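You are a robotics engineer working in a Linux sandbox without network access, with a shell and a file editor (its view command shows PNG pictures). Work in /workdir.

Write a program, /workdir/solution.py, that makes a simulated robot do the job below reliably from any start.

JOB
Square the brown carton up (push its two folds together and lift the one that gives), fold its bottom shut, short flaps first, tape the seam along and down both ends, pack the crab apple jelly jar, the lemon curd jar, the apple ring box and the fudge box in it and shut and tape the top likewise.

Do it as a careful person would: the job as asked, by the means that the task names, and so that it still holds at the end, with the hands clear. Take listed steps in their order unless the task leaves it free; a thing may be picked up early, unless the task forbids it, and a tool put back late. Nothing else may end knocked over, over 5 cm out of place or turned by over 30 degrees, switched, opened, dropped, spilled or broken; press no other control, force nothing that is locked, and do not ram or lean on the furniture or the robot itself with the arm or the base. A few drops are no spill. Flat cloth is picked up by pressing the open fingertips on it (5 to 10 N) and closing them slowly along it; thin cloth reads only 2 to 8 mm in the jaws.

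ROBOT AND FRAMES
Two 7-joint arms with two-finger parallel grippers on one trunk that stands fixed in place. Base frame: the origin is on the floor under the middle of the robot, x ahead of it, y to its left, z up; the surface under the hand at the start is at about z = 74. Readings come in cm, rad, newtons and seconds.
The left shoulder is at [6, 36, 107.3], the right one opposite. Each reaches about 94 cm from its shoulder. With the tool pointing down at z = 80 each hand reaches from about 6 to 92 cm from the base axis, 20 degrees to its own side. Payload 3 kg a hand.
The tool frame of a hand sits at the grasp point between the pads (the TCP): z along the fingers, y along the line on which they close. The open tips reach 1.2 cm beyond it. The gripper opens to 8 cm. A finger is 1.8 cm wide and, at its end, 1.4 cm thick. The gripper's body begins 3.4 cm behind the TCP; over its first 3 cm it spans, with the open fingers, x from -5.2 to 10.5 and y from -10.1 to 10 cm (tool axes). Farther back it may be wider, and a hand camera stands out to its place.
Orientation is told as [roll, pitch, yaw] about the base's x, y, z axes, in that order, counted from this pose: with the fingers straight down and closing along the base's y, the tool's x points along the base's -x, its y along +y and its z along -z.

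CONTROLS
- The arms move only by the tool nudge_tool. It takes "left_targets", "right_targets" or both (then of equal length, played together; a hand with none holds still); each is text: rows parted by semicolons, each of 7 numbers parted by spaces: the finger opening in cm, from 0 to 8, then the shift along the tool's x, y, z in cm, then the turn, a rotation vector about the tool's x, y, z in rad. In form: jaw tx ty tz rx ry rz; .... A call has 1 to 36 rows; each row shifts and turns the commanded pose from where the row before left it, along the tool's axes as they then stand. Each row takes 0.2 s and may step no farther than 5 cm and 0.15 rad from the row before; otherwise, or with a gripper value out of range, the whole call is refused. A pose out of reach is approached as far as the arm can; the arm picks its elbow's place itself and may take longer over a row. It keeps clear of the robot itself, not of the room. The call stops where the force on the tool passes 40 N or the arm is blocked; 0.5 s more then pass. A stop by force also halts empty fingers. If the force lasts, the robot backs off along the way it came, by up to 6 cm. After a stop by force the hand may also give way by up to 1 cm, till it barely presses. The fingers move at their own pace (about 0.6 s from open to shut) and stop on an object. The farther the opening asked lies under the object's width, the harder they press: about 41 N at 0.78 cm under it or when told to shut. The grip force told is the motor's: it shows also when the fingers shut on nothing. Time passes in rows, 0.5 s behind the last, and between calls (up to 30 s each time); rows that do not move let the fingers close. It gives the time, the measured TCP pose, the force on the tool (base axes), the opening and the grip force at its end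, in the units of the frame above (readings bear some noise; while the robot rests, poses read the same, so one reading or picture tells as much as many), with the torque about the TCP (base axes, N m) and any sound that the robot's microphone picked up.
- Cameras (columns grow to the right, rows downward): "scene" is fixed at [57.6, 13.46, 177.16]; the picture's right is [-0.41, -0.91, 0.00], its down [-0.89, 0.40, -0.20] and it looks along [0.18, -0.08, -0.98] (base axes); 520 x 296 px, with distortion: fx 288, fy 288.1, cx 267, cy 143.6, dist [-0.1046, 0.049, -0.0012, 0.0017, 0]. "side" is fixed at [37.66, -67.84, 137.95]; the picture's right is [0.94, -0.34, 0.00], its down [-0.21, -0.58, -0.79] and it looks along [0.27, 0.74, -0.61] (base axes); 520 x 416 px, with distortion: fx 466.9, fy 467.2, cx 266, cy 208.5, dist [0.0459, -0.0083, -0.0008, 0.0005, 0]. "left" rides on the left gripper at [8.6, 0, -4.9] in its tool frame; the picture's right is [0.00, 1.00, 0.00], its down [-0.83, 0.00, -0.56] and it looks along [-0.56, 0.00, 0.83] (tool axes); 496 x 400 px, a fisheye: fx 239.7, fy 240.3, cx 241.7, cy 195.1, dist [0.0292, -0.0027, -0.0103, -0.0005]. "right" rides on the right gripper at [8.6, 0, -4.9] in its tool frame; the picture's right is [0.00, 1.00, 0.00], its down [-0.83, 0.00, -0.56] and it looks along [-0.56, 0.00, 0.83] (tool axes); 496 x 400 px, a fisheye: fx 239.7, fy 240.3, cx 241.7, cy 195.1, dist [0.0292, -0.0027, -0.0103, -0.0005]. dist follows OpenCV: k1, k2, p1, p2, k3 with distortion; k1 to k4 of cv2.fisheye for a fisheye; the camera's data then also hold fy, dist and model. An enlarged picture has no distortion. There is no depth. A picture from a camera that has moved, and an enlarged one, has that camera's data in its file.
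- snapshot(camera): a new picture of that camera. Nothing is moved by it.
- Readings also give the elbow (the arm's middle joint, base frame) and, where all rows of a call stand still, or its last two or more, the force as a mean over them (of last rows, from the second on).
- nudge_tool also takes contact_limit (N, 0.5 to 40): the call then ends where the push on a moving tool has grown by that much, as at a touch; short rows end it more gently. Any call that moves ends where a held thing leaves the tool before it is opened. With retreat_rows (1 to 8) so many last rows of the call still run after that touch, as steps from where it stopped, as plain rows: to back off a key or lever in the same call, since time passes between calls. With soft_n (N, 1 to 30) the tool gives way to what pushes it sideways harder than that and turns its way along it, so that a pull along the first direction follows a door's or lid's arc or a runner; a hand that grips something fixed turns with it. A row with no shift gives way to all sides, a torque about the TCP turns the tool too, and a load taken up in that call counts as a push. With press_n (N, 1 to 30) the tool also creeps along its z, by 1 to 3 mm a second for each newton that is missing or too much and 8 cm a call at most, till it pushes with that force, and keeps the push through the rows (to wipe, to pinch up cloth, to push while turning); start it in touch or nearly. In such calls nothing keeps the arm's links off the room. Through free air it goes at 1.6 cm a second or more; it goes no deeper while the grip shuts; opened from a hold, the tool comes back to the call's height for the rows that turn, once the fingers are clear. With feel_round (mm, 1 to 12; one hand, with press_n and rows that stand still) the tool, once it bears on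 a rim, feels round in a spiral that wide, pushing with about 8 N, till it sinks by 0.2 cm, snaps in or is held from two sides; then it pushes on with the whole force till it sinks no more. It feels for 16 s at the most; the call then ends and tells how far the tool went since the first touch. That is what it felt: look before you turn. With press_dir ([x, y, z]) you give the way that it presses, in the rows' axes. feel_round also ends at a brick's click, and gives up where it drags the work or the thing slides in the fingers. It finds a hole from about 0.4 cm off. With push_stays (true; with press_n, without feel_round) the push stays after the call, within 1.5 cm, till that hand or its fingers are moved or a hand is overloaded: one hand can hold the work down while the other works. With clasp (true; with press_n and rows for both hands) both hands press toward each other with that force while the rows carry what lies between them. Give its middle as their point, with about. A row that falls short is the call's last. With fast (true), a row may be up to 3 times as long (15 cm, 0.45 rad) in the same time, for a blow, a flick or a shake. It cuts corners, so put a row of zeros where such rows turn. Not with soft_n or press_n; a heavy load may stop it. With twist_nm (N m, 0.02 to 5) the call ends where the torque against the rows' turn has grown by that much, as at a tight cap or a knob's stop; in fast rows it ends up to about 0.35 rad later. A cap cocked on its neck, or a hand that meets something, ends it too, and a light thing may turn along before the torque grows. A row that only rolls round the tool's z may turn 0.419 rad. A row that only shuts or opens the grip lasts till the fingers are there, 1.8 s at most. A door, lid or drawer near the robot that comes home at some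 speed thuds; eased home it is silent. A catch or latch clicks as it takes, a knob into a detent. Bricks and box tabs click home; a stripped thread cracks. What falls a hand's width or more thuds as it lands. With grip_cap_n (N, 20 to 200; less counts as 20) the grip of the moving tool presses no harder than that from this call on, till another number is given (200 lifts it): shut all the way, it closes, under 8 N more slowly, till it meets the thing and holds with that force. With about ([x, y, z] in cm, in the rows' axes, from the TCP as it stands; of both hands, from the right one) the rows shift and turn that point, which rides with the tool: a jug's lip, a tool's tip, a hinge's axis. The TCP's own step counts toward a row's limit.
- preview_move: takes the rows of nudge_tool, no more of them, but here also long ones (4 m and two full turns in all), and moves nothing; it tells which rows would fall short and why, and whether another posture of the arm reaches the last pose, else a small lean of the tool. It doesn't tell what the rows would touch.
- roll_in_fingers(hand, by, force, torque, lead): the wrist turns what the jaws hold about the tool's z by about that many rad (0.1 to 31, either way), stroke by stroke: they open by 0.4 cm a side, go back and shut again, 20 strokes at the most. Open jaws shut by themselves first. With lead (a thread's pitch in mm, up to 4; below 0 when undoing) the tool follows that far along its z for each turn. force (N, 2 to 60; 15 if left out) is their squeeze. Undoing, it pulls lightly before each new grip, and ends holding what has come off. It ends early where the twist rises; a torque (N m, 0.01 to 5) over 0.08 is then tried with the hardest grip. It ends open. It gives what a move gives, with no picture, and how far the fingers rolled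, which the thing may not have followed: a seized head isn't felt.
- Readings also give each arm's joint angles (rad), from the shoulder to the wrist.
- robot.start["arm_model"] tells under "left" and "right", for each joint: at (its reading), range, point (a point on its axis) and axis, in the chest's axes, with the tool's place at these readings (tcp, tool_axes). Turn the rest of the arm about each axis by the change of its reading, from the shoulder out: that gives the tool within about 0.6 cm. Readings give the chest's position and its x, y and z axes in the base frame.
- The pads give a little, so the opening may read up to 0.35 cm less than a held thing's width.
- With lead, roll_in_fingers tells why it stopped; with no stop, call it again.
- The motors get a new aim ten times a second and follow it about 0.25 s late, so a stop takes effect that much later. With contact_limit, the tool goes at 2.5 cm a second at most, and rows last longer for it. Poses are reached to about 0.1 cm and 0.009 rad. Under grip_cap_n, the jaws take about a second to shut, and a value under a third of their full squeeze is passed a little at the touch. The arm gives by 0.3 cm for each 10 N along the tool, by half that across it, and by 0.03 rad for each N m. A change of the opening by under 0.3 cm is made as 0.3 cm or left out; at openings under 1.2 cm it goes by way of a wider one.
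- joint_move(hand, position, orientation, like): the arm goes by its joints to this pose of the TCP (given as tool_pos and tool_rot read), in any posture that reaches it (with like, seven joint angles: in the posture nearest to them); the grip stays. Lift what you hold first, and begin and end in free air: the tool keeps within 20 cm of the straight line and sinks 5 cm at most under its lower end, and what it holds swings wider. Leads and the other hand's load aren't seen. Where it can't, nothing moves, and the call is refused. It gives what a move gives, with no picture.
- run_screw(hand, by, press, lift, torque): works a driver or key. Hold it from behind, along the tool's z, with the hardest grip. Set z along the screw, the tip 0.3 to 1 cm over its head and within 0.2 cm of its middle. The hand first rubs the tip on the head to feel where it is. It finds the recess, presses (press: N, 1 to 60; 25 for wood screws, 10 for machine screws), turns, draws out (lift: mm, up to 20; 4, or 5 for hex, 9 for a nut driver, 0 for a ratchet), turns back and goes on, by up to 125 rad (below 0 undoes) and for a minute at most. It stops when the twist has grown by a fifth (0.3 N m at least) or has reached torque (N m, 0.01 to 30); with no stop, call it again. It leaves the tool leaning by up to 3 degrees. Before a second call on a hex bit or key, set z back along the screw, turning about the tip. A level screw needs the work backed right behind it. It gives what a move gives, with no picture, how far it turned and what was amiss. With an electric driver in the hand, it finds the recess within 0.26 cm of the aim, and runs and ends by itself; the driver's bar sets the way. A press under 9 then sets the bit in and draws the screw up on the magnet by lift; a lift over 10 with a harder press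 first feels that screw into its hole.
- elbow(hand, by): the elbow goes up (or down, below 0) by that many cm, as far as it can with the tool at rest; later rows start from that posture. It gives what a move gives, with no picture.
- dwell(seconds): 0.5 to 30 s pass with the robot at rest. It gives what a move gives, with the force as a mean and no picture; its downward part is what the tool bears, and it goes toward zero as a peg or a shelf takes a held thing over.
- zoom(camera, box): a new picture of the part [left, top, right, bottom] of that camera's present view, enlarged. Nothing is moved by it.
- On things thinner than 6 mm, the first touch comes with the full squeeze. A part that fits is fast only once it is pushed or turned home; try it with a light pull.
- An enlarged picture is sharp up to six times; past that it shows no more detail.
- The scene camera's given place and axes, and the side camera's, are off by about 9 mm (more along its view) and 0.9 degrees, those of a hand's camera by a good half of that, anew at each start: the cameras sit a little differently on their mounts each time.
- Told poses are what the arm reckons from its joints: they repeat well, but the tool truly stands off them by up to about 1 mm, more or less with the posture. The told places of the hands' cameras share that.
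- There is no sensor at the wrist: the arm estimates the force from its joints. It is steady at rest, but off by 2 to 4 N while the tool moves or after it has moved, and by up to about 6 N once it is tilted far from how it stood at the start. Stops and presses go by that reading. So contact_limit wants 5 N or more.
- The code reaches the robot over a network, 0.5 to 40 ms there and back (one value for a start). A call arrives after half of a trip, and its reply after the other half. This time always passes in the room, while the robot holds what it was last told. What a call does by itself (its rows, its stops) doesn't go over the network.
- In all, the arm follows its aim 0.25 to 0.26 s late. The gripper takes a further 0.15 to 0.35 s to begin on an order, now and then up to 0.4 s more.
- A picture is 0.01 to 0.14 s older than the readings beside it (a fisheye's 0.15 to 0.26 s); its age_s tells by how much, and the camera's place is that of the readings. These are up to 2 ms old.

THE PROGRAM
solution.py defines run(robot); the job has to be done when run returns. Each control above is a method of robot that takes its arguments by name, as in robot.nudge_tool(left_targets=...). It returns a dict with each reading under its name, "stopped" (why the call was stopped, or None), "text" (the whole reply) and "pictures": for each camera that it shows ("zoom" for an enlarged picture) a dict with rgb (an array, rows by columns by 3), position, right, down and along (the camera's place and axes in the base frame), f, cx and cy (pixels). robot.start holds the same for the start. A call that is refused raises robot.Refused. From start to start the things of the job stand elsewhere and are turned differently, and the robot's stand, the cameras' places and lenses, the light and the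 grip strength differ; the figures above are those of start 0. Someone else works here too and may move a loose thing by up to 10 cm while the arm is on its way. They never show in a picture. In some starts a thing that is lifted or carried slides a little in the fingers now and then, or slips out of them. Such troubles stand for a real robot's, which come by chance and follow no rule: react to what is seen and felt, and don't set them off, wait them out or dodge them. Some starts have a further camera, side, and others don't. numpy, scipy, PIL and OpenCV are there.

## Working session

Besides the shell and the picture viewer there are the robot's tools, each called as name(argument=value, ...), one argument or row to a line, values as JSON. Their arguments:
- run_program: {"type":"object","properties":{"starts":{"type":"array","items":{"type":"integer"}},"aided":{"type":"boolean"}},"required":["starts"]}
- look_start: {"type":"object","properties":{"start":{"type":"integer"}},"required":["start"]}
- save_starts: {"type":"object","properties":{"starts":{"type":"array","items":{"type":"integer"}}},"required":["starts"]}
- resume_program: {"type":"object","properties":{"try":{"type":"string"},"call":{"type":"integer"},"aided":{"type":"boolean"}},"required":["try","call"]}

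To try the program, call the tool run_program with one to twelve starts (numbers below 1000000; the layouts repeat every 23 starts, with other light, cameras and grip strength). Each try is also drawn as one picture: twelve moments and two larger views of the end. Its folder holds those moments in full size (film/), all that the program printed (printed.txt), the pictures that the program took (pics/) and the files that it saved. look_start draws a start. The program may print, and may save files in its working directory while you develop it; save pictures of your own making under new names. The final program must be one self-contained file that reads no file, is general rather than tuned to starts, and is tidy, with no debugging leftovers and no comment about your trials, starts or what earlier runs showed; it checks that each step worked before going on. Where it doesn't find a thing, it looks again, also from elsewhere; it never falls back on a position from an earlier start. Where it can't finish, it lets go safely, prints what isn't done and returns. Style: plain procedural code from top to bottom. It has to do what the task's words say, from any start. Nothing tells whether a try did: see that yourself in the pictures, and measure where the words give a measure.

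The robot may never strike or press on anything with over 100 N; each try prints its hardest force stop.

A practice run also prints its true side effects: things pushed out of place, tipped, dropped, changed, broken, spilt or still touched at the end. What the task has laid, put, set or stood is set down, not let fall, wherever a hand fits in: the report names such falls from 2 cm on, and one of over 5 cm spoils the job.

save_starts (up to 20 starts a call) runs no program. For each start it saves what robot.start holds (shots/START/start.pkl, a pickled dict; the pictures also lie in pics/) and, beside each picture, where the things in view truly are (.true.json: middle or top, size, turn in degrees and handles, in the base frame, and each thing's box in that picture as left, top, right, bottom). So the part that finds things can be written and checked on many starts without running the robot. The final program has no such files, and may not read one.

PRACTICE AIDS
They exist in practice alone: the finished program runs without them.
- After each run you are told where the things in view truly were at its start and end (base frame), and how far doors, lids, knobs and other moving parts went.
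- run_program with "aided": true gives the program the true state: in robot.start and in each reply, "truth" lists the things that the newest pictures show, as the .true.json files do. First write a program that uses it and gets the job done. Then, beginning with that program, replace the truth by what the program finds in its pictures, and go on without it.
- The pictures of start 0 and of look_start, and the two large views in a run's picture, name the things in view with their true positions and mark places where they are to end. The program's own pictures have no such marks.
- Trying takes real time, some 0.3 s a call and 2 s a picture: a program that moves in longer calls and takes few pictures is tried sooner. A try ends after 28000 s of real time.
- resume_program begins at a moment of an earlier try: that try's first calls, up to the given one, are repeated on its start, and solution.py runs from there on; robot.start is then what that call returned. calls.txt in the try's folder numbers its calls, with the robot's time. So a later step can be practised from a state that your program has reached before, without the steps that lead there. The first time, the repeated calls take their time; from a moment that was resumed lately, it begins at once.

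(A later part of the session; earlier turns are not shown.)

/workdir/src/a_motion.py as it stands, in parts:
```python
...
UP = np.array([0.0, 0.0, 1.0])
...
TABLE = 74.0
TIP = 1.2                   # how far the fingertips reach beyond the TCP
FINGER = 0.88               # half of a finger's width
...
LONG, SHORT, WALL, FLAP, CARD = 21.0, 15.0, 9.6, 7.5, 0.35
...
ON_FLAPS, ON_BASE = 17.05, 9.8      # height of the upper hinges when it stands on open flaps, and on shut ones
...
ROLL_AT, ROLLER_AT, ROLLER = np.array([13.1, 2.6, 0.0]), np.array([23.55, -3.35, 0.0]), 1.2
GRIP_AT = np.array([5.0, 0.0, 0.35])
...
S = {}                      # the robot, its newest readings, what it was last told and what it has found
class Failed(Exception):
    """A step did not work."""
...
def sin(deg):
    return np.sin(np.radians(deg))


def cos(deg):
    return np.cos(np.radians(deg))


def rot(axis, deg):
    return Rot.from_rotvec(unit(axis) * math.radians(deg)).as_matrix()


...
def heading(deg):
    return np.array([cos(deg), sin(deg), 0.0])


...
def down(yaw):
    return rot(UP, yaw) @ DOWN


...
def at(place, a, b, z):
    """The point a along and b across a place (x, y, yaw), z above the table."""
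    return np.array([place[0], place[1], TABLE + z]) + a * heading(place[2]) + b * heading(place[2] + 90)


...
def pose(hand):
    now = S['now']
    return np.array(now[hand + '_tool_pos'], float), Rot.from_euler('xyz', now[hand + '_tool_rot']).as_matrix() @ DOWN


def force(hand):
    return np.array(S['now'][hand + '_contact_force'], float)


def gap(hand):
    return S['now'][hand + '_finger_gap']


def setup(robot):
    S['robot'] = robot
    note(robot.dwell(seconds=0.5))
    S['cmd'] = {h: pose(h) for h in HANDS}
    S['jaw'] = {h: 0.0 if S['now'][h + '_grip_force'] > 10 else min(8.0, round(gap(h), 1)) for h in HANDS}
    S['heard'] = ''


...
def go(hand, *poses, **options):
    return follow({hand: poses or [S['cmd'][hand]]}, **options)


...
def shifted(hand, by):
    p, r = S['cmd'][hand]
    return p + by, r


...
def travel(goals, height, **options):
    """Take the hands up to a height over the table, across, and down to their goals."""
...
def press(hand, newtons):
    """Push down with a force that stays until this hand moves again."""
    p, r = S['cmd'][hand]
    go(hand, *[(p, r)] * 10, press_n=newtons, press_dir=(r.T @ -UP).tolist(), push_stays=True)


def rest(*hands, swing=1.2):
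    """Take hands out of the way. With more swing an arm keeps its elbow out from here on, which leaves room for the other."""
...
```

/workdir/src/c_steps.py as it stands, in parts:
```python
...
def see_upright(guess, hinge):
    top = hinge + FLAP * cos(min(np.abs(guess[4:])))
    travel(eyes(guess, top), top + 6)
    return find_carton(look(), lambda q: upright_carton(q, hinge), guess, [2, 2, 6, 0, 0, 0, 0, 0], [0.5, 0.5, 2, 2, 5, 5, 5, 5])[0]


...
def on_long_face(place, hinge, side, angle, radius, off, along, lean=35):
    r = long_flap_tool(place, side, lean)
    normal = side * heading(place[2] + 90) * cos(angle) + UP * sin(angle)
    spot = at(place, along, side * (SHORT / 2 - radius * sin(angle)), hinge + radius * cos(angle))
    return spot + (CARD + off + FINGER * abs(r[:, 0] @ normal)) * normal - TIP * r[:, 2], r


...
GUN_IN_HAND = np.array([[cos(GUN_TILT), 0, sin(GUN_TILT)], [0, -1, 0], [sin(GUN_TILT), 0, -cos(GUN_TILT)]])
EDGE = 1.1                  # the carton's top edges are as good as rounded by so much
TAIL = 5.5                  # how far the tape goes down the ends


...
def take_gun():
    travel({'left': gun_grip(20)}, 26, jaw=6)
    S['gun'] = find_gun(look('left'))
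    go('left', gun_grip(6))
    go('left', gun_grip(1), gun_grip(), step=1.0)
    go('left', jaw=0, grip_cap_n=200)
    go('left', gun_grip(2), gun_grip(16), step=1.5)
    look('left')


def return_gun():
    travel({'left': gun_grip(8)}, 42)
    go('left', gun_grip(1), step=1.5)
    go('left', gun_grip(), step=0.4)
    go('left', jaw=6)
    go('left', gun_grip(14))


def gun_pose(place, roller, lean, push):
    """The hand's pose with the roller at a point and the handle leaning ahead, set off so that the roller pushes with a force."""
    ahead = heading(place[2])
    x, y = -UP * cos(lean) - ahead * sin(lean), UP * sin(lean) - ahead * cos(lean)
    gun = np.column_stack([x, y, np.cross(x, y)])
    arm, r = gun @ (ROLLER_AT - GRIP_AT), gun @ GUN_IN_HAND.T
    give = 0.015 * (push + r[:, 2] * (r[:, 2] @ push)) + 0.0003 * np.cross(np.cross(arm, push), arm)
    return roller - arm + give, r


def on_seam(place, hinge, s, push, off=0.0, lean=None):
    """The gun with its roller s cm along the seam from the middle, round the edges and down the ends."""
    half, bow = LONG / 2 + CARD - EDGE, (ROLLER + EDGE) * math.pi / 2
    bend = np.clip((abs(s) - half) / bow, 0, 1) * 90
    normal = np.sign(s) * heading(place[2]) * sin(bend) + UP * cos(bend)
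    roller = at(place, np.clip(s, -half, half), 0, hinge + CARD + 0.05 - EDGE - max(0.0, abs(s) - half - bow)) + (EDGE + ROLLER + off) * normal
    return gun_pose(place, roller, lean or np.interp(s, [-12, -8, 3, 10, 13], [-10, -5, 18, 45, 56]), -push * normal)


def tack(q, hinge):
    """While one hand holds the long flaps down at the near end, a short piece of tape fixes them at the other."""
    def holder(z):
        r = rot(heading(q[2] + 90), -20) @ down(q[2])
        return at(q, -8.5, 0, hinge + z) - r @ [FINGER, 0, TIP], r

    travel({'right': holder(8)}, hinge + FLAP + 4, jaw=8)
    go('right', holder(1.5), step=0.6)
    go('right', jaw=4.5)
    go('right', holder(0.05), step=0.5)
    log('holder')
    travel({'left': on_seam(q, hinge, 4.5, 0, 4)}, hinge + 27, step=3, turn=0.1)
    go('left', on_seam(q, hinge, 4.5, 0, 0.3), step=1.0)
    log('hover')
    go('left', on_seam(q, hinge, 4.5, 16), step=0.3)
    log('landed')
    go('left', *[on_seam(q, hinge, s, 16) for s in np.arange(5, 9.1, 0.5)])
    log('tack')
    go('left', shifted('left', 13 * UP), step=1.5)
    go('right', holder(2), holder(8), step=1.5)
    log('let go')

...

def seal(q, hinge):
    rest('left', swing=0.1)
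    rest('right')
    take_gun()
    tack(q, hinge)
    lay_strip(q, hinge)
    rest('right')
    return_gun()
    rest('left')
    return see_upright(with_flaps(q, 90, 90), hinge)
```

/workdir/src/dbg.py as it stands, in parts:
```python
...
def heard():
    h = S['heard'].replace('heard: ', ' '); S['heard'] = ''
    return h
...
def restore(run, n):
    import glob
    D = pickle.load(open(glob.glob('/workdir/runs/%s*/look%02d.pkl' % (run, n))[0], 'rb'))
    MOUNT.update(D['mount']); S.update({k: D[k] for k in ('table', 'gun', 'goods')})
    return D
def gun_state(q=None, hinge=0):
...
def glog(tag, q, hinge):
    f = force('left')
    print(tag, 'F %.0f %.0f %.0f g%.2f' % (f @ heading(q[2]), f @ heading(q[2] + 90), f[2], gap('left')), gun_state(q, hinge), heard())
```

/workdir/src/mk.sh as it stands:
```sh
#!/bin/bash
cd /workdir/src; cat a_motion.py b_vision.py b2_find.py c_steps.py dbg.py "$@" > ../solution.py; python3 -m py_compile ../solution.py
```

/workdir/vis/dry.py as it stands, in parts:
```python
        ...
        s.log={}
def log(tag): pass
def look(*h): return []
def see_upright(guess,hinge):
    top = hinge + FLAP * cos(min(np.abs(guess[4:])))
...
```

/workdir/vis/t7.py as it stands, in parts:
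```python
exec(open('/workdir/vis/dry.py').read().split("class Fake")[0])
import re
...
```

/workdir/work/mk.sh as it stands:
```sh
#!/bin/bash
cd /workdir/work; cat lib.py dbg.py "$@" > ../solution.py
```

resume_program(
  try="060_start24",
  call=165,
  aided=true,
)

```text
start 24: the program ran to its end; ended at 400 s after 42 calls; force stops 0; side effects: preserves carton back bottom is still touched; parcel gun is still touched; picture: runs/061_start24/film.png
truly, at the start (base frame, cm): brown carton middle [70.0, 3.7, 74.2], turned -77.0 degrees; crab apple jelly jar middle [73.1, 24.5, 77.1], turned -38.0 degrees; brown carton inside top [65.9, 2.7, 81.8], turned -77.0 degrees; lemon curd jar middle [84.3, -23.4, 77.1], turned 99.0 degrees; apple ring box middle [90.6, 13.6, 77.0], turned -57.0 degrees; fudge box middle [76.0, -29.7, 76.0], turned -94.0 degrees; brown carton back bottom flap middle [65.0, -12.9, 75.1], turned to 0.0 degrees (shut 90.0, open 0.0); brown carton left bottom flap middle [61.2, 4.7, 74.8], turned to 0.0 degrees (shut 90.0, open 0.0); brown carton right bottom flap middle [66.1, -15.7, 74.4], turned to -0.0 degrees (shut 90.0, open 0.0); brown carton front bottom flap middle [61.6, 1.7, 74.2], turned to 0.0 degrees (shut 90.0, open 0.0); brown carton left wall middle [69.3, 6.6, 74.8], turned to 2.0 degrees (shut 90.0, open 0.0); brown carton back wall middle [73.4, -10.9, 75.1], turned to 178.0 degrees (shut 90.0, open 0.0); brown carton right wall middle [74.1, -13.9, 74.4], turned to 2.0 degrees (shut 90.0, open 0.0); brown carton left top flap middle [77.3, 8.5, 74.8], turned to 0.0 degrees (shut 90.0, open 0.0); brown carton front top flap middle [78.4, 5.7, 74.2], turned to 0.0 degrees (shut 90.0, open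 0.0); brown carton back top flap middle [81.8, -8.9, 75.1], turned to 0.0 degrees (shut 90.0, open 0.0)
truly, at the end (base frame, cm): crab apple jelly jar middle [66.0, 57.1, 77.1], turned -8.0 degrees; brown carton inside top [68.5, -0.8, 90.6], turned -144.0 degrees; lemon curd jar middle [65.1, -60.1, 77.1], turned 91.0 degrees; apple ring box middle [65.2, 31.6, 77.0], turned 0.0 degrees; fudge box middle [75.9, -49.9, 76.0], turned 180.0 degrees; brown carton back bottom flap middle [70.2, -4.3, 91.2], turned to 90.3 degrees (shut 90.0, open 0.0); brown carton back wall middle [72.5, -7.4, 86.4], turned to 92.6 degrees (shut 90.0, open 0.0); red tape gun middle [81.1, 8.7, 102.9], turned -153.0 degrees; brown carton right bottom flap middle [62.8, -5.1, 90.8], turned to 90.0 degrees (shut 90.0, open 0.0); brown carton front bottom flap middle [66.3, 2.4, 91.2], turned to 90.3 degrees (shut 90.0, open 0.0); brown carton left bottom flap middle [73.8, 3.1, 90.8], turned to 90.0 degrees (shut 90.0, open 0.0); brown carton right wall middle [59.6, -7.2, 86.4], turned to 87.4 degrees (shut 90.0, open 0.0); brown carton back top flap middle [72.4, -7.3, 77.8], turned to 1.4 degrees (shut 90.0, open 0.0); brown carton left wall middle [77.0, 5.2, 86.4], turned to 87.4 degrees (shut 90.0, open 0.0); brown carton right top flap middle [59.6, -7.2, 78.2], turned to 0.0 degrees (shut 90.0, open 0.0); brown carton left top flap middle [77.0, 5.2, 78.2], turned to 0.0 degrees (shut 90.0, open 0.0)
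truly, parts that move: brown carton back bottom flap turns from 90 (shut) to 0 (open) degrees: 0 at the start, -1.4 to 90.3 on the way, 90.3 at the end; brown carton left bottom flap turns from 90 (shut) to 0 (open) degrees: 0 at the start, 0 to 113.1 on the way, 90 at the end; brown carton right bottom flap turns from 90 (shut) to 0 (open) degrees: -0 at the start, -0 to 116.4 on the way, 90 at the end; brown carton front bottom flap turns from 90 (shut) to 0 (open) degrees: 0 at the start, -2.1 to 90.3 on the way, 90.3 at the end; brown carton left wall turns from 90 (shut) to 0 (open) degrees: 2 at the start, 2 to 135 on the way, 87.4 at the end; brown carton back wall turns from 90 (shut) to 0 (open) degrees: 178 at the start, 45 to 178 on the way, 92.6 at the end; brown carton right wall turns from 90 (shut) to 0 (open) degrees: 2 at the start, 2 to 135 on the way, 87.4 at the end; brown carton left top flap turns from 90 (shut) to 0 (open) degrees: 0 at the start, 0 to 0 on the way, 0 at the end
start F 0 0 -5 g2.20 H[0.0, 0.0, 0.0] twist -0.0 tilt 0.2 roller 9.80 0.14 13.78 
hover F 1 2 -4 g2.20 H[-0.1, -0.0, -0.1] twist -0.1 tilt 0.7 roller -14.14 0.06 -4.92 
near wall F -5 1 -5 g2.23 H[-0.1, -0.1, -0.0] twist 1.0 tilt -0.2 roller -11.87 -0.21 -4.78 
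s -13.5 F -4 2 -5 g2.24 H[-0.0, -0.1, -0.1] twist 1.3 tilt 0.6 roller -11.84 0.09 -0.70  rip, rip
s -12.5 F -3 2 -4 g2.24 H[0.0, -0.2, -0.1] twist 1.7 tilt 0.6 roller -11.91 0.02 0.20 
s -11.5 F -3 0 -4 g2.25 H[-0.0, -0.2, -0.1] twist 1.9 tilt 0.7 roller -11.54 0.00 0.80  rip
s -10.5 F -1 1 -3 g2.24 H[0.1, -0.2, -0.1] twist 1.9 tilt 0.7 roller -11.36 0.06 1.14 
s -9.5 F -4 2 -0 g2.24 H[0.0, -0.2, -0.1] twist 1.5 tilt 0.8 roller -11.25 0.01 1.07 
s -8.5 F -8 2 1 g2.32 H[0.1, -0.4, -0.1] twist 3.9 tilt 0.8 roller -11.28 -0.14 1.18 
s -7.5 F -8 1 6 g2.44 H[0.2, -0.6, -0.1] twist 7.3 tilt 0.8 roller -11.40 -0.17 1.16 
s -6.0 F -7 1 5 g2.61 H[0.3, -0.9, -0.1] twist 10.7 tilt 0.9 roller -11.12 -0.14 1.31 
s -3.0 F 1 1 4 g2.22 H[0.2, 0.1, -0.0] twist -1.0 tilt 0.3 roller -2.58 0.04 1.55  snap, rip
s 0.0 F 1 1 4 g2.20 H[0.2, 0.0, -0.1] twist -0.4 tilt 1.0 roller 0.22 0.17 1.45  rip
s 5.0 F -0 -0 3 g2.20 H[0.1, 0.0, 0.0] twist -0.5 tilt 0.3 roller 5.38 0.14 1.47  rip, rip
s 9.0 F -1 -1 6 g2.21 H[0.2, 0.0, -0.0] twist -0.2 tilt 0.3 roller 9.36 0.19 1.32  rip, rip
s 11.0 F 1 2 2 g2.20 H[0.1, 0.0, -0.0] twist -0.0 tilt 0.5 roller 10.61 0.32 1.28 
s 12.5 F 2 1 5 g2.22 H[0.1, -0.0, -0.1] twist 0.5 tilt 1.1 roller 10.67 0.45 1.22 
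s 13.5 F 3 1 6 g2.28 H[0.1, -0.2, -0.1] twist 3.2 tilt 1.0 roller 10.02 0.40 1.46 
s 15.0 F 3 0 6 g2.49 H[0.1, -0.6, -0.2] twist 7.7 tilt 1.3 roller 8.95 0.27 1.27  rip
s 17.8 F 1 -1 6 g2.92 H[0.5, -1.4, -0.5] twist 17.5 tilt 4.6 roller 7.17 1.28 1.39 
cut F 1 1 9 g3.20 H[0.7, -1.9, -0.7] twist 23.3 tilt 6.2 roller 5.21 1.83 1.49
```

```bash
cd /workdir; python3 - <<'EOF'
s=open('src/dbg.py').read()
s=s.replace("""    print(tag, 'F %.0f %.0f %.0f g%.2f' % (f @ heading(q[2]), f @ heading(q[2] + 90), f[2], gap('left')), gun_state(q, hinge), heard())""",
"""    (p, r), (pc, rc) = pose('left'), S['cmd']['left']
    w = Rot.from_matrix(r @ rc.T).as_rotvec() / 0.0003; B = np.array([heading(q[2]), heading(q[2] + 90), UP])
    print(tag, 'F', np.round(B @ f).astype(int).tolist(), 'd', np.round(B @ (p - pc), 2).tolist(), 'M', np.round(B @ w).astype(int).tolist(), 'g%.2f' % gap('left'), gun_state(q, hinge) if GUN_STATE else '', heard())
GUN_STATE = True""")
open('src/dbg.py','w').write(s)
EOF
cat > src/t9.py <<'EOF'


def run(robot):
    setup(robot)
    print(S['now']['left_grip_force'])
    q = np.array([68.3, -1.0, 35.6, -2.5, 90, 90, 90, 90]); hinge = ON_FLAPS
    end = LONG / 2 + CARD - 2 * EDGE + (ROLLER + EDGE) * math.pi / 2 + TAIL
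    go('left', on_seam(q, hinge, -8, 0, 3), step=3, turn=0.1)
    go('left', on_seam(q, hinge, -8, 0, 0.2), step=1)
    glog('hover', q, hinge)
    for k, s in enumerate(np.arange(-7, 4, 1.0)):
        go('left', on_seam(q, hinge, s, 2 + k), step=0.5)
        glog('top %d' % (2 + k), q, hinge)
    go('left', shifted('left', 13 * UP), step=1.5)
    go('left', on_seam(q, hinge, -9, 0, 5), on_seam(q, hinge, -12, 0, 3), on_seam(q, hinge, -end - 2.5, 0, 2), step=3, turn=0.1)
    go('left', on_seam(q, hinge, -end - 2.5, 0, 0.3), step=1)
    glog('hover', q, hinge)
    for k, s in enumerate(np.arange(-end - 2, -13, 0.6)):
        go('left', on_seam(q, hinge, s, 2 + k), step=0.5)
        glog('wall %d' % (2 + k), q, hinge)
EOF
src/mk.sh t9.py
```

```text
(no output)
```

resume_program(
  try="060_start24",
  call=165,
  aided=true,
)

```text
start 24: the program ran to its end; ended at 405 s after 54 calls; force stops 0; side effects: preserves carton back bottom is still touched; parcel gun is still touched; picture: runs/062_start24/film.png
truly, at the start (base frame, cm): brown carton middle [70.0, 3.7, 74.2], turned -77.0 degrees; crab apple jelly jar middle [73.1, 24.5, 77.1], turned -38.0 degrees; brown carton inside top [65.9, 2.7, 81.8], turned -77.0 degrees; lemon curd jar middle [84.3, -23.4, 77.1], turned 99.0 degrees; apple ring box middle [90.6, 13.6, 77.0], turned -57.0 degrees; fudge box middle [76.0, -29.7, 76.0], turned -94.0 degrees; brown carton back bottom flap middle [65.0, -12.9, 75.1], turned to 0.0 degrees (shut 90.0, open 0.0); brown carton left bottom flap middle [61.2, 4.7, 74.8], turned to 0.0 degrees (shut 90.0, open 0.0); brown carton right bottom flap middle [66.1, -15.7, 74.4], turned to -0.0 degrees (shut 90.0, open 0.0); brown carton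 front bottom flap middle [61.6, 1.7, 74.2], turned to 0.0 degrees (shut 90.0, open 0.0); brown carton left wall middle [69.3, 6.6, 74.8], turned to 2.0 degrees (shut 90.0, open 0.0); brown carton back wall middle [73.4, -10.9, 75.1], turned to 178.0 degrees (shut 90.0, open 0.0); brown carton right wall middle [74.1, -13.9, 74.4], turned to 2.0 degrees (shut 90.0, open 0.0); brown carton left top flap middle [77.3, 8.5, 74.8], turned to 0.0 degrees (shut 90.0, open 0.0); brown carton front top flap middle [78.4, 5.7, 74.2], turned to 0.0 degrees (shut 90.0, open 0.0); brown carton back top flap middle [81.8, -8.9, 75.1], turned to 0.0 degrees (shut 90.0, open 0.0)
truly, at the end (base frame, cm): crab apple jelly jar middle [66.0, 57.1, 77.1], turned -8.0 degrees; brown carton inside top [68.5, -0.8, 90.6], turned -144.0 degrees; lemon curd jar middle [65.1, -60.1, 77.1], turned 91.0 degrees; apple ring box middle [65.2, 31.6, 77.0], turned 0.0 degrees; fudge box middle [75.9, -49.9, 76.0], turned 180.0 degrees; brown carton back bottom flap middle [70.3, -4.3, 91.2], turned to 90.3 degrees (shut 90.0, open 0.0); brown carton back wall middle [72.5, -7.4, 86.4], turned to 92.6 degrees (shut 90.0, open 0.0); red tape gun middle [53.1, -12.0, 104.0], turned 40.0 degrees; brown carton right bottom flap middle [62.8, -5.1, 90.8], turned to 90.0 degrees (shut 90.0, open 0.0); brown carton front bottom flap middle [66.3, 2.3, 91.2], turned to 90.2 degrees (shut 90.0, open 0.0); brown carton right wall middle [59.6, -7.2, 86.4], turned to 87.4 degrees (shut 90.0, open 0.0); brown carton back top flap middle [72.4, -7.3, 77.8], turned to 1.6 degrees (shut 90.0, open 0.0); brown carton right top flap middle [59.6, -7.2, 78.2], turned to 0.0 degrees (shut 90.0, open 0.0); carton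 leaflet middle [110.6, 2.2, 87.3], turned -83.0 degrees
truly, parts that move: brown carton back bottom flap turns from 90 (shut) to 0 (open) degrees: 0 at the start, 0 to 90.3 on the way, 90.3 at the end; brown carton left bottom flap turns from 90 (shut) to 0 (open) degrees: 0 at the start, 0 to 90 on the way, 90 at the end; brown carton right bottom flap turns from 90 (shut) to 0 (open) degrees: -0 at the start, -0 to 90 on the way, 90 at the end; brown carton front bottom flap turns from 90 (shut) to 0 (open) degrees: 0 at the start, 0 to 90.3 on the way, 90.2 at the end; brown carton left wall turns from 90 (shut) to 0 (open) degrees: 2 at the start, 2 to 87.4 on the way, 87.4 at the end; brown carton back wall turns from 90 (shut) to 0 (open) degrees: 178 at the start, 92.6 to 178 on the way, 92.6 at the end; brown carton right wall turns from 90 (shut) to 0 (open) degrees: 2 at the start, 2 to 87.4 on the way, 87.4 at the end; brown carton left top flap turns from 90 (shut) to 0 (open) degrees: 0 at the start, 0 to 0 on the way, 0 at the end
lt -0.0 roller -2.86 -0.15 1.60 
top 7 F [0, 1, -4] d [-0.01, -0.11, 0.05] M [-1, -4, 32] g2.20 H[-0.0, 0.1, -0.0] twist -0.4 tilt 0.3 roller -1.93 -0.06 1.56 
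top 8 F [0, 2, -5] d [-0.07, -0.07, 0.09] M [-6, -1, 22] g2.20 H[-0.0, 0.0, -0.1] twist -0.1 tilt 0.4 roller -1.06 -0.04 1.63 
top 9 F [1, 1, -5] d [-0.08, -0.02, 0.04] M [-4, -6, 20] g2.20 H[-0.0, 0.1, -0.1] twist -0.6 tilt 0.6 roller 0.20 0.07 1.57 
top 10 F [0, 1, -4] d [-0.03, -0.04, 0.12] M [-6, -12, 9] g2.20 H[-0.0, 0.0, -0.0] twist -0.0 tilt 0.1 roller 1.12 -0.09 1.58 
top 11 F [0, 1, -5] d [-0.03, -0.06, 0.11] M [-12, -20, 7] g2.20 H[0.0, -0.0, -0.0] twist 0.5 tilt 0.3 roller 2.05 -0.10 1.52 
top 12 F [1, 1, -4] d [-0.09, 0.01, 0.08] M [-4, -7, 10] g2.20 H[-0.1, 0.1, -0.0] twist -0.8 tilt 0.0 roller 3.42 -0.07 1.51 
hover F [0, 2, -5] d [-0.1, -0.12, 0.06] M [-10, 7, 26] g2.20 H[-0.1, -0.0, -0.1] twist -0.4 tilt 0.5 roller -12.31 0.01 -7.36 
wall 2 F [-1, 1, -5] d [-0.16, -0.17, 0.09] M [10, 17, 17] g2.20 H[-0.1, 0.0, -0.1] twist -0.6 tilt 0.2 roller -11.87 -0.09 -6.76 
wall 3 F [-2, 1, -5] d [-0.08, -0.08, 0.07] M [9, 50, 19] g2.20 H[-0.1, 0.1, -0.1] twist -0.7 tilt 0.6 roller -11.86 0.17 -6.22 
wall 4 F [-2, 1, -5] d [-0.15, -0.07, 0.01] M [9, 50, 19] g2.20 H[-0.1, -0.1, -0.1] twist 0.2 tilt 0.4 roller -12.06 0.13 -5.73 
wall 5 F [-1, 3, -5] d [-0.23, -0.08, 0.04] M [10, 55, 14] g2.20 H[-0.0, -0.0, -0.0] twist -0.4 tilt 0.0 roller -11.86 -0.02 -5.07 
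wall 6 F [-4, 2, -6] d [-0.23, -0.08, 0.03] M [-5, 61, 18] g2.20 H[-0.1, -0.0, -0.0] twist -0.0 tilt 0.7 roller -11.92 0.16 -4.43  rip
wall 7 F [-5, 2, -6] d [-0.25, -0.11, 0.04] M [-4, 68, 13] g2.21 H[-0.0, -0.0, -0.1] twist 0.2 tilt 0.1 roller -11.98 -0.12 -3.88 
wall 8 F [-4, 1, -4] d [-0.26, -0.06, 0.04] M [-9, 73, 7] g2.21 H[-0.0, -0.0, -0.1] twist 0.6 tilt 0.6 roller -12.03 0.04 -3.34  rip
wall 9 F [-4, 2, -5] d [-0.23, -0.06, -0.04] M [-1, 76, 12] g2.22 H[-0.1, -0.0, -0.1] twist 0.6 tilt 0.5 roller -11.89 0.07 -2.74 
wall 10 F [-4, 1, -6] d [-0.34, -0.04, -0.04] M [-8, 76, 8] g2.22 H[-0.0, -0.0, -0.1] twist 0.6 tilt 0.6 roller -11.89 0.07 -2.14 
wall 11 F [-4, 2, -5] d [-0.33, -0.04, -0.04] M [-8, 78, 12] g2.23 H[0.0, -0.1, -0.1] twist 1.0 tilt 0.9 roller -11.87 0.18 -1.60  rip
wall 12 F [-4, 3, -5] d [-0.37, -0.08, -0.1] M [-1, 79, 10] g2.24 H[0.0, -0.2, -0.1] twist 1.8 tilt 0.7 roller -12.06 0.14 -1.10 
wall 13 F [-4, 1, -5] d [-0.35, -0.03, -0.09] M [-6, 84, 11] g2.24 H[0.0, -0.2, -0.0] twist 1.6 tilt -0.1 roller -11.95 -0.12 -0.48
```

```bash
cd /workdir; head -8 runs/062_start24/printed.txt
```

```text
27.9
hover F [0, 1, -3] d [-0.06, -0.18, 0.15] M [10, 7, 6] g2.20 H[-0.0, -0.0, -0.0] twist -0.3 tilt 0.2 roller -7.99 -0.06 2.01 
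top 2 F [0, 2, -5] d [-0.08, -0.07, 0.14] M [-6, 4, 7] g2.20 H[-0.0, -0.0, -0.1] twist -0.1 tilt 0.6 roller -7.11 0.06 1.77 
top 3 F [0, 2, -6] d [-0.02, -0.11, 0.05] M [-14, -14, 15] g2.20 H[-0.1, 0.0, -0.0] twist -0.7 tilt 0.1 roller -5.73 -0.16 1.75 
top 4 F [1, 2, -4] d [0.04, -0.12, 0.08] M [6, -2, 17] g2.20 H[-0.0, 0.0, -0.0] twist -0.2 tilt 0.2 roller -4.91 -0.02 1.70 
top 5 F [1, 1, -3] d [-0.05, -0.12, 0.14] M [8, -4, 13] g2.20 H[-0.0, -0.0, -0.1] twist -0.0 tilt 0.2 roller -4.03 -0.06 1.72 
top 6 F [0, 0, -4] d [-0.01, -0.14, 0.06] M [6, -9, 14] g2.20 H[-0.0, 0.0, -0.0] twist -0.4 tilt -0.0 roller -2.86 -0.15 1.60 
top 7 F [0, 1, -4] d [-0.01, -0.11, 0.05] M [-1, -4, 32] g2.20 H[-0.0, 0.1, -0.0] twist -0.4 tilt 0.3 roller -1.93 -0.06 1.56 
```

```bash
cd /workdir; python3 - <<'EOF'
s=open('src/c_steps.py').read()
a=s.index("def gun_pose("); b=s.index("def seal(")
s=s[:a]+'''def gun_pose(place, roller, lean, push):
    """The hand's pose with the roller at a point and the handle leaning ahead, set off so that the roller pushes with a force."""
    ahead = heading(place[2])
    x, y = -UP * cos(lean) - ahead * sin(lean), UP * sin(lean) - ahead * cos(lean)
    gun = np.column_stack([x, y, np.cross(x, y)])
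    arm, r = gun @ S['roller'], gun @ GUN_IN_HAND.T
    give = 0.025 * push + 0.015 * r[:, 2] * (r[:, 2] @ push) + 0.0003 * np.cross(np.cross(arm, push), arm)
    return roller - arm + give, r


def on_seam(place, hinge, s, push, off=0.0, lean=None):
    """The gun with its roller s cm along the seam from the middle, round the edges and down the ends."""
    bend = np.clip((abs(s) - STRAIGHT) / BOW, 0, 1) * 90
    normal = np.sign(s) * heading(place[2]) * sin(bend) + UP * cos(bend)
    inside = at(place, np.clip(s, -STRAIGHT, STRAIGHT), 0, hinge + CARD - 0.05 - EDGE - max(0.0, abs(s) - STRAIGHT - BOW))
    return gun_pose(place, inside + (EDGE + ROLLER + off) * normal, lean or np.interp(s, *LEANS), -push * normal)


def touch_down(q, hinge, s, lean):
    """Lower the roller until it bears on the flaps, which tells how far it stands out of the hand."""
    free = force('left')[2]
    for off in np.arange(0.6, -1.3, -0.15):
        go('left', on_seam(q, hinge, s, 0, off, lean))
        if force('left')[2] - free > 6:
            p, r = pose('left')
            roller = p + r @ GUN_IN_HAND @ S['roller']
            S['roller'] = S['roller'] + [(roller[2] - (TABLE + hinge + CARD - 0.05 + ROLLER)) / cos(lean), 0, 0]
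            log('touch %.2f %s' % (off, S['roller']))
            return
    raise Failed('the roller does not meet the flaps')


def tack(q, hinge):
    """While one hand holds the long flaps down at the near end, a short piece of tape fixes them at the other."""
    def holder(z):
        r = rot(heading(q[2] + 90), -20) @ down(q[2])
        return at(q, -8.5, 0, hinge + z) - r @ [FINGER, 0, TIP], r

    travel({'right': holder(8)}, hinge + FLAP + 4, jaw=8)
    go('right', holder(1.5), step=0.6)
    go('right', jaw=4.5)
    go('right', holder(0.05), step=0.5)
    log('holder')
    travel({'left': on_seam(q, hinge, 3, 0, 4, 20)}, hinge + 27, step=3, turn=0.1)
    go('left', on_seam(q, hinge, 3, 0, 1.0, 20), step=1.0)
    touch_down(q, hinge, 3, 20)
    go('left', *[on_seam(q, hinge, s, 12, lean=np.interp(s, [3, 5], [20, 35])) for s in np.arange(3.5, 7.6, 0.5)], turn=0.05)
    log('tack')
    go('left', shifted('left', 13 * UP), step=1.5)
    go('right', holder(2), holder(8), step=1.5)
    log('let go')


def lay_strip(q, hinge):
    """One strip up the near end, along the seam and down the far end, while the other hand steadies the carton."""
    def steady(off):
        return on_long_face(q, hinge, -1, 90, 1.8, off, -2.0, lean=38)

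    end = STRAIGHT + BOW - EDGE + TAIL
    travel({'right': steady(4)}, hinge + 8, jaw=8)
    go('right', steady(-0.2), step=0.8)
    press('right', 13)
    log('steady')
    go('left', *[on_seam(q, hinge, s, 0, off, LEANS[1][0]) for s, off in ((-9, 5), (-12, 3), (-end, 2))], step=3, turn=0.1)
    go('left', on_seam(q, hinge, -end, 11), step=0.4)
    glog('near wall', q, hinge)
    B = [-end, -15.5, -13.5, -12.5, -11.5, -10.5, -9.5, -7, 2.5, 5.5, 8.3, 10, 11, 12, 13, 14, end]
    for lo, hi in zip(B, B[1:]):
        go('left', *[on_seam(q, hinge, s, 11) for s in np.linspace(lo, hi, round((hi - lo) * 2) + 1)[1:]], turn=0.05)
        glog('s %.1f' % hi, q, hinge)
    go('left', on_seam(q, hinge, end, 6, lean=40), turn=0.04)
    glog('cut', q, hinge)
    go('left', shifted('left', 3 * heading(q[2])), shifted('left', 3 * heading(q[2]) + 16 * UP), step=1.5)
    go('right', steady(5), step=1.5)


'''+s[b:]
s=s.replace('''TAIL = 5.5                  # how far the tape goes down the ends
''','''STRAIGHT, BOW = LONG / 2 + CARD - EDGE, (ROLLER + EDGE) * math.pi / 2     # the roller's way to an edge, and round it
TAIL = 5.0                  # how far the tape goes down the ends

# The handle's lean along that way. The roller is drawn over the near edge and led over the far one: pushed end-on, it jams.
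LEANS = ((-14.5, -12.5, -11.2, -9.75, 2.5, 8.3, 9.9, 11.5, 13.4), (-16, -8, 12, 38, 38, -15, -15, 20, 58))
''')
s=s.replace("    look('left')\n\n\ndef return_gun","    S['roller'] = ROLLER_AT - GRIP_AT\n    look('left')\n\n\ndef return_gun")
open('src/c_steps.py','w').write(s)
s=open('vis/dry.py').read()
s=s.replace("def log(tag): pass","def log(tag): pass\ndef glog(*a): pass\ndef touch_down(q,hinge,s,lean): go('left',on_seam(q,hinge,s,0,0,lean))")
open('vis/dry.py','w').write(s)
EOF
cd vis; python3 dry.py 68.5 | grep -E 'tack|strip|gun|Err'; cd ..; cat > src/t9.py <<'EOF'


def run(robot):
    setup(robot); restore('060', 15)
    S['roller'] = ROLLER_AT - GRIP_AT
    q = np.array([68.3, -1.0, 35.6, -2.5, 90, 90, 90, 90]); hinge = ON_FLAPS
    tack(q, hinge)
    lay_strip(q, hinge)
    rest('right'); return_gun(); rest('left')
    see_upright(q, hinge)
EOF
src/mk.sh t9.py; sed -n 148,153p runs/060_start24/calls.txt
```

```text
 lay_strip err 0.0 reach 69.7 (0.17, 'l5') (4.4, 'l2-1') (6.73, 'f1', 'bump')
148 325.4 s nudge_tool
149 328.3 s nudge_tool
150 329.4 s dwell
151 329.4 s snapshot
152 332.3 s nudge_tool
153 335.1 s nudge_tool
```

resume_program(
  try="060_start24",
  call=151,
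  aided=true,
)

```text
start 24: the program ran to its end; ended at 449 s after 74 calls; force stops 0; side effects: none; picture: runs/063_start24/film.png
truly, at the start (base frame, cm): brown carton middle [70.0, 3.7, 74.2], turned -77.0 degrees; crab apple jelly jar middle [73.1, 24.5, 77.1], turned -38.0 degrees; brown carton inside top [65.9, 2.7, 81.8], turned -77.0 degrees; lemon curd jar middle [84.3, -23.4, 77.1], turned 99.0 degrees; apple ring box middle [90.6, 13.6, 77.0], turned -57.0 degrees; fudge box middle [76.0, -29.7, 76.0], turned -94.0 degrees; brown carton back bottom flap middle [65.0, -12.9, 75.1], turned to 0.0 degrees (shut 90.0, open 0.0); brown carton left bottom flap middle [61.2, 4.7, 74.8], turned to 0.0 degrees (shut 90.0, open 0.0); brown carton right bottom flap middle [66.1, -15.7, 74.4], turned to -0.0 degrees (shut 90.0, open 0.0); brown carton front bottom flap middle [61.6, 1.7, 74.2], turned to 0.0 degrees (shut 90.0, open 0.0); brown carton left wall middle [69.3, 6.6, 74.8], turned to 2.0 degrees (shut 90.0, open 0.0); brown carton back wall middle [73.4, -10.9, 75.1], turned to 178.0 degrees (shut 90.0, open 0.0); brown carton right wall middle [74.1, -13.9, 74.4], turned to 2.0 degrees (shut 90.0, open 0.0); brown carton left top flap middle [77.3, 8.5, 74.8], turned to 0.0 degrees (shut 90.0, open 0.0); brown carton front top flap middle [78.4, 5.7, 74.2], turned to 0.0 degrees (shut 90.0, open 0.0); brown carton back top flap middle [81.8, -8.9, 75.1], turned to 0.0 degrees (shut 90.0, open 0.0)
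truly, at the end (base frame, cm): brown carton middle [64.1, 5.4, 86.4], turned -145.0 degrees; crab apple jelly jar middle [66.0, 57.1, 77.1], turned -8.0 degrees; brown carton inside top [68.5, -0.8, 90.6], turned -145.0 degrees; lemon curd jar middle [65.1, -60.1, 77.1], turned 91.0 degrees; apple ring box middle [65.2, 31.6, 77.0], turned 0.0 degrees; fudge box middle [75.9, -49.9, 76.0], turned 180.0 degrees; brown carton right bottom flap middle [62.8, -5.1, 90.8], turned to 90.0 degrees (shut 90.0, open 0.0); brown carton back bottom flap middle [70.2, -4.3, 91.2], turned to 90.3 degrees (shut 90.0, open 0.0); brown carton front bottom flap middle [66.3, 2.3, 91.2], turned to 90.3 degrees (shut 90.0, open 0.0); brown carton right wall middle [59.6, -7.2, 86.4], turned to 87.4 degrees (shut 90.0, open 0.0); brown carton left bottom flap middle [73.8, 3.1, 90.8], turned to 90.0 degrees (shut 90.0, open 0.0); brown carton left wall middle [77.0, 5.2, 86.4], turned to 87.4 degrees (shut 90.0, open 0.0); brown carton back wall middle [72.4, -7.4, 86.4], turned to 92.6 degrees (shut 90.0, open 0.0); brown carton right top flap middle [59.5, -7.2, 78.2], turned to 0.0 degrees (shut 90.0, open 0.0); brown carton front top flap middle [64.1, 5.4, 77.8], turned to 0.9 degrees (shut 90.0, open 0.0); brown carton left top flap middle [77.0, 5.2, 78.2], turned to 0.0 degrees (shut 90.0, open 0.0)
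truly, parts that move: brown carton back bottom flap turns from 90 (shut) to 0 (open) degrees: 0 at the start, -1.4 to 90.3 on the way, 90.3 at the end; brown carton left bottom flap turns from 90 (shut) to 0 (open) degrees: 0 at the start, 0 to 113.1 on the way, 90 at the end; brown carton right bottom flap turns from 90 (shut) to 0 (open) degrees: -0 at the start, -0 to 116.4 on the way, 90 at the end; brown carton front bottom flap turns from 90 (shut) to 0 (open) degrees: 0 at the start, -2.1 to 90.3 on the way, 90.3 at the end; brown carton left wall turns from 90 (shut) to 0 (open) degrees: 2 at the start, 2 to 135 on the way, 87.4 at the end; brown carton back wall turns from 90 (shut) to 0 (open) degrees: 178 at the start, 45 to 178 on the way, 92.6 at the end; brown carton right wall turns from 90 (shut) to 0 (open) degrees: 2 at the start, 2 to 135 on the way, 87.4 at the end; brown carton left top flap turns from 90 (shut) to 0 (open) degrees: 0 at the start, 0 to 0 on the way, 0 at the end
.25 -4.64  rip
s -15.5 F [-3, 1, -4] d [-0.44, 0.2, 0.06] M [-7, 93, -32] g2.22 H[0.0, -0.1, -0.1] twist 1.1 tilt 0.6 roller -12.04 0.18 -2.84  rip
s -13.5 F [-4, 2, -4] d [-0.43, 0.21, 0.02] M [-18, 75, -11] g2.23 H[0.0, -0.1, -0.0] twist 1.2 tilt 0.5 roller -11.99 0.26 -0.87  rip
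s -12.5 F [-2, 2, -4] d [-0.44, 0.24, 0.0] M [-14, 64, -10] g2.23 H[0.0, -0.1, -0.1] twist 1.3 tilt 0.2 roller -11.96 0.15 -0.04 
s -11.5 F [-4, 0, -2] d [-0.35, 0.11, 0.12] M [-21, 59, -33] g2.23 H[0.0, -0.1, -0.0] twist 1.2 tilt 0.3 roller -11.49 0.04 0.73  rip
s -10.5 F [-2, 1, 2] d [-0.25, 0.14, 0.35] M [-15, 55, -22] g2.23 H[-0.0, -0.1, -0.1] twist 1.2 tilt 0.6 roller -10.75 0.26 1.39 
s -9.5 F [1, 1, 3] d [-0.11, 0.2, 0.26] M [-17, 34, -16] g2.21 H[-0.0, -0.1, -0.1] twist 0.8 tilt 0.4 roller -9.56 0.24 1.35 
s -7.0 F [-1, 0, 2] d [-0.12, 0.1, 0.29] M [-13, 31, -19] g2.21 H[0.0, 0.0, -0.1] twist 0.6 tilt 0.0 roller -7.02 -0.01 1.42  rip
s 2.5 F [1, 0, 2] d [-0.19, -0.04, 0.32] M [-20, 23, -12] g2.21 H[-0.0, -0.1, -0.1] twist 1.0 tilt 0.5 roller 2.31 -0.01 1.45  rip, rip, rip
s 5.5 F [2, 3, -1] d [-0.15, 0.04, 0.33] M [-1, -3, -24] g2.20 H[-0.1, 0.0, -0.1] twist -0.5 tilt 0.4 roller 5.54 0.06 1.51  rip
s 8.3 F [0, 1, 3] d [-0.3, 0.01, 0.41] M [-9, -67, -6] g2.19 H[0.0, -0.1, -0.1] twist 0.2 tilt 0.2 roller 7.92 -0.09 1.45  rip, rip
s 10.0 F [0, 2, 3] d [-0.27, 0.0, 0.45] M [-14, -76, -8] g2.19 H[0.0, 0.0, -0.0] twist -0.2 tilt -0.0 roller 9.64 -0.18 1.50  rip
s 11.0 F [0, 0, 6] d [-0.2, 0.01, 0.64] M [-21, -26, -23] g2.20 H[-0.0, 0.1, -0.1] twist -0.5 tilt 0.2 roller 10.28 -0.17 1.51 
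s 12.0 F [1, 0, 7] d [-0.24, -0.07, 0.83] M [-17, 35, -6] g2.19 H[-0.0, 0.0, 0.0] twist -0.1 tilt 0.4 roller 10.36 -0.02 1.44 
s 13.0 F [0, 2, 6] d [-0.2, -0.13, 0.69] M [-17, 72, -2] g2.25 H[-0.0, -0.1, -0.0] twist 1.6 tilt 0.3 roller 10.28 -0.16 1.30 
s 14.0 F [2, 1, 5] d [-0.17, -0.09, 0.68] M [-39, 97, -6] g2.34 H[-0.1, -0.4, -0.1] twist 4.3 tilt 0.4 roller 9.84 -0.15 1.32 
s 17.3 F [2, 0, 5] d [-0.23, -0.19, 0.69] M [-40, 134, 8] g2.84 H[0.3, -1.3, -0.3] twist 15.9 tilt 2.8 roller 7.57 0.43 1.48  rip
cut F [3, -1, 8] d [-0.18, -0.15, 0.8] M [-32, 170, 15] g3.10 H[0.5, -1.8, -0.6] twist 21.0 tilt 5.1 roller 5.34 1.13 1.43  rip
  look 1 t449 l off [-0.03  0.06  0.02] q [-0.8, 0.6, 1.2, 1.7, -0.1, 1.1, -1.3] r off [-0.02 -0.04  0.02] q [-0.8, -0.2, 1.1, 2.2, 0.6, 0.8, -1.0]
upright true [68.2, -1.0, 35.6, -2.6, 90.0, 90.3, 90.0, 90.3] err [-0.09, -0.08, 0.37, -0.21, 0.65, -1.38, 0.84, -1.19]
```

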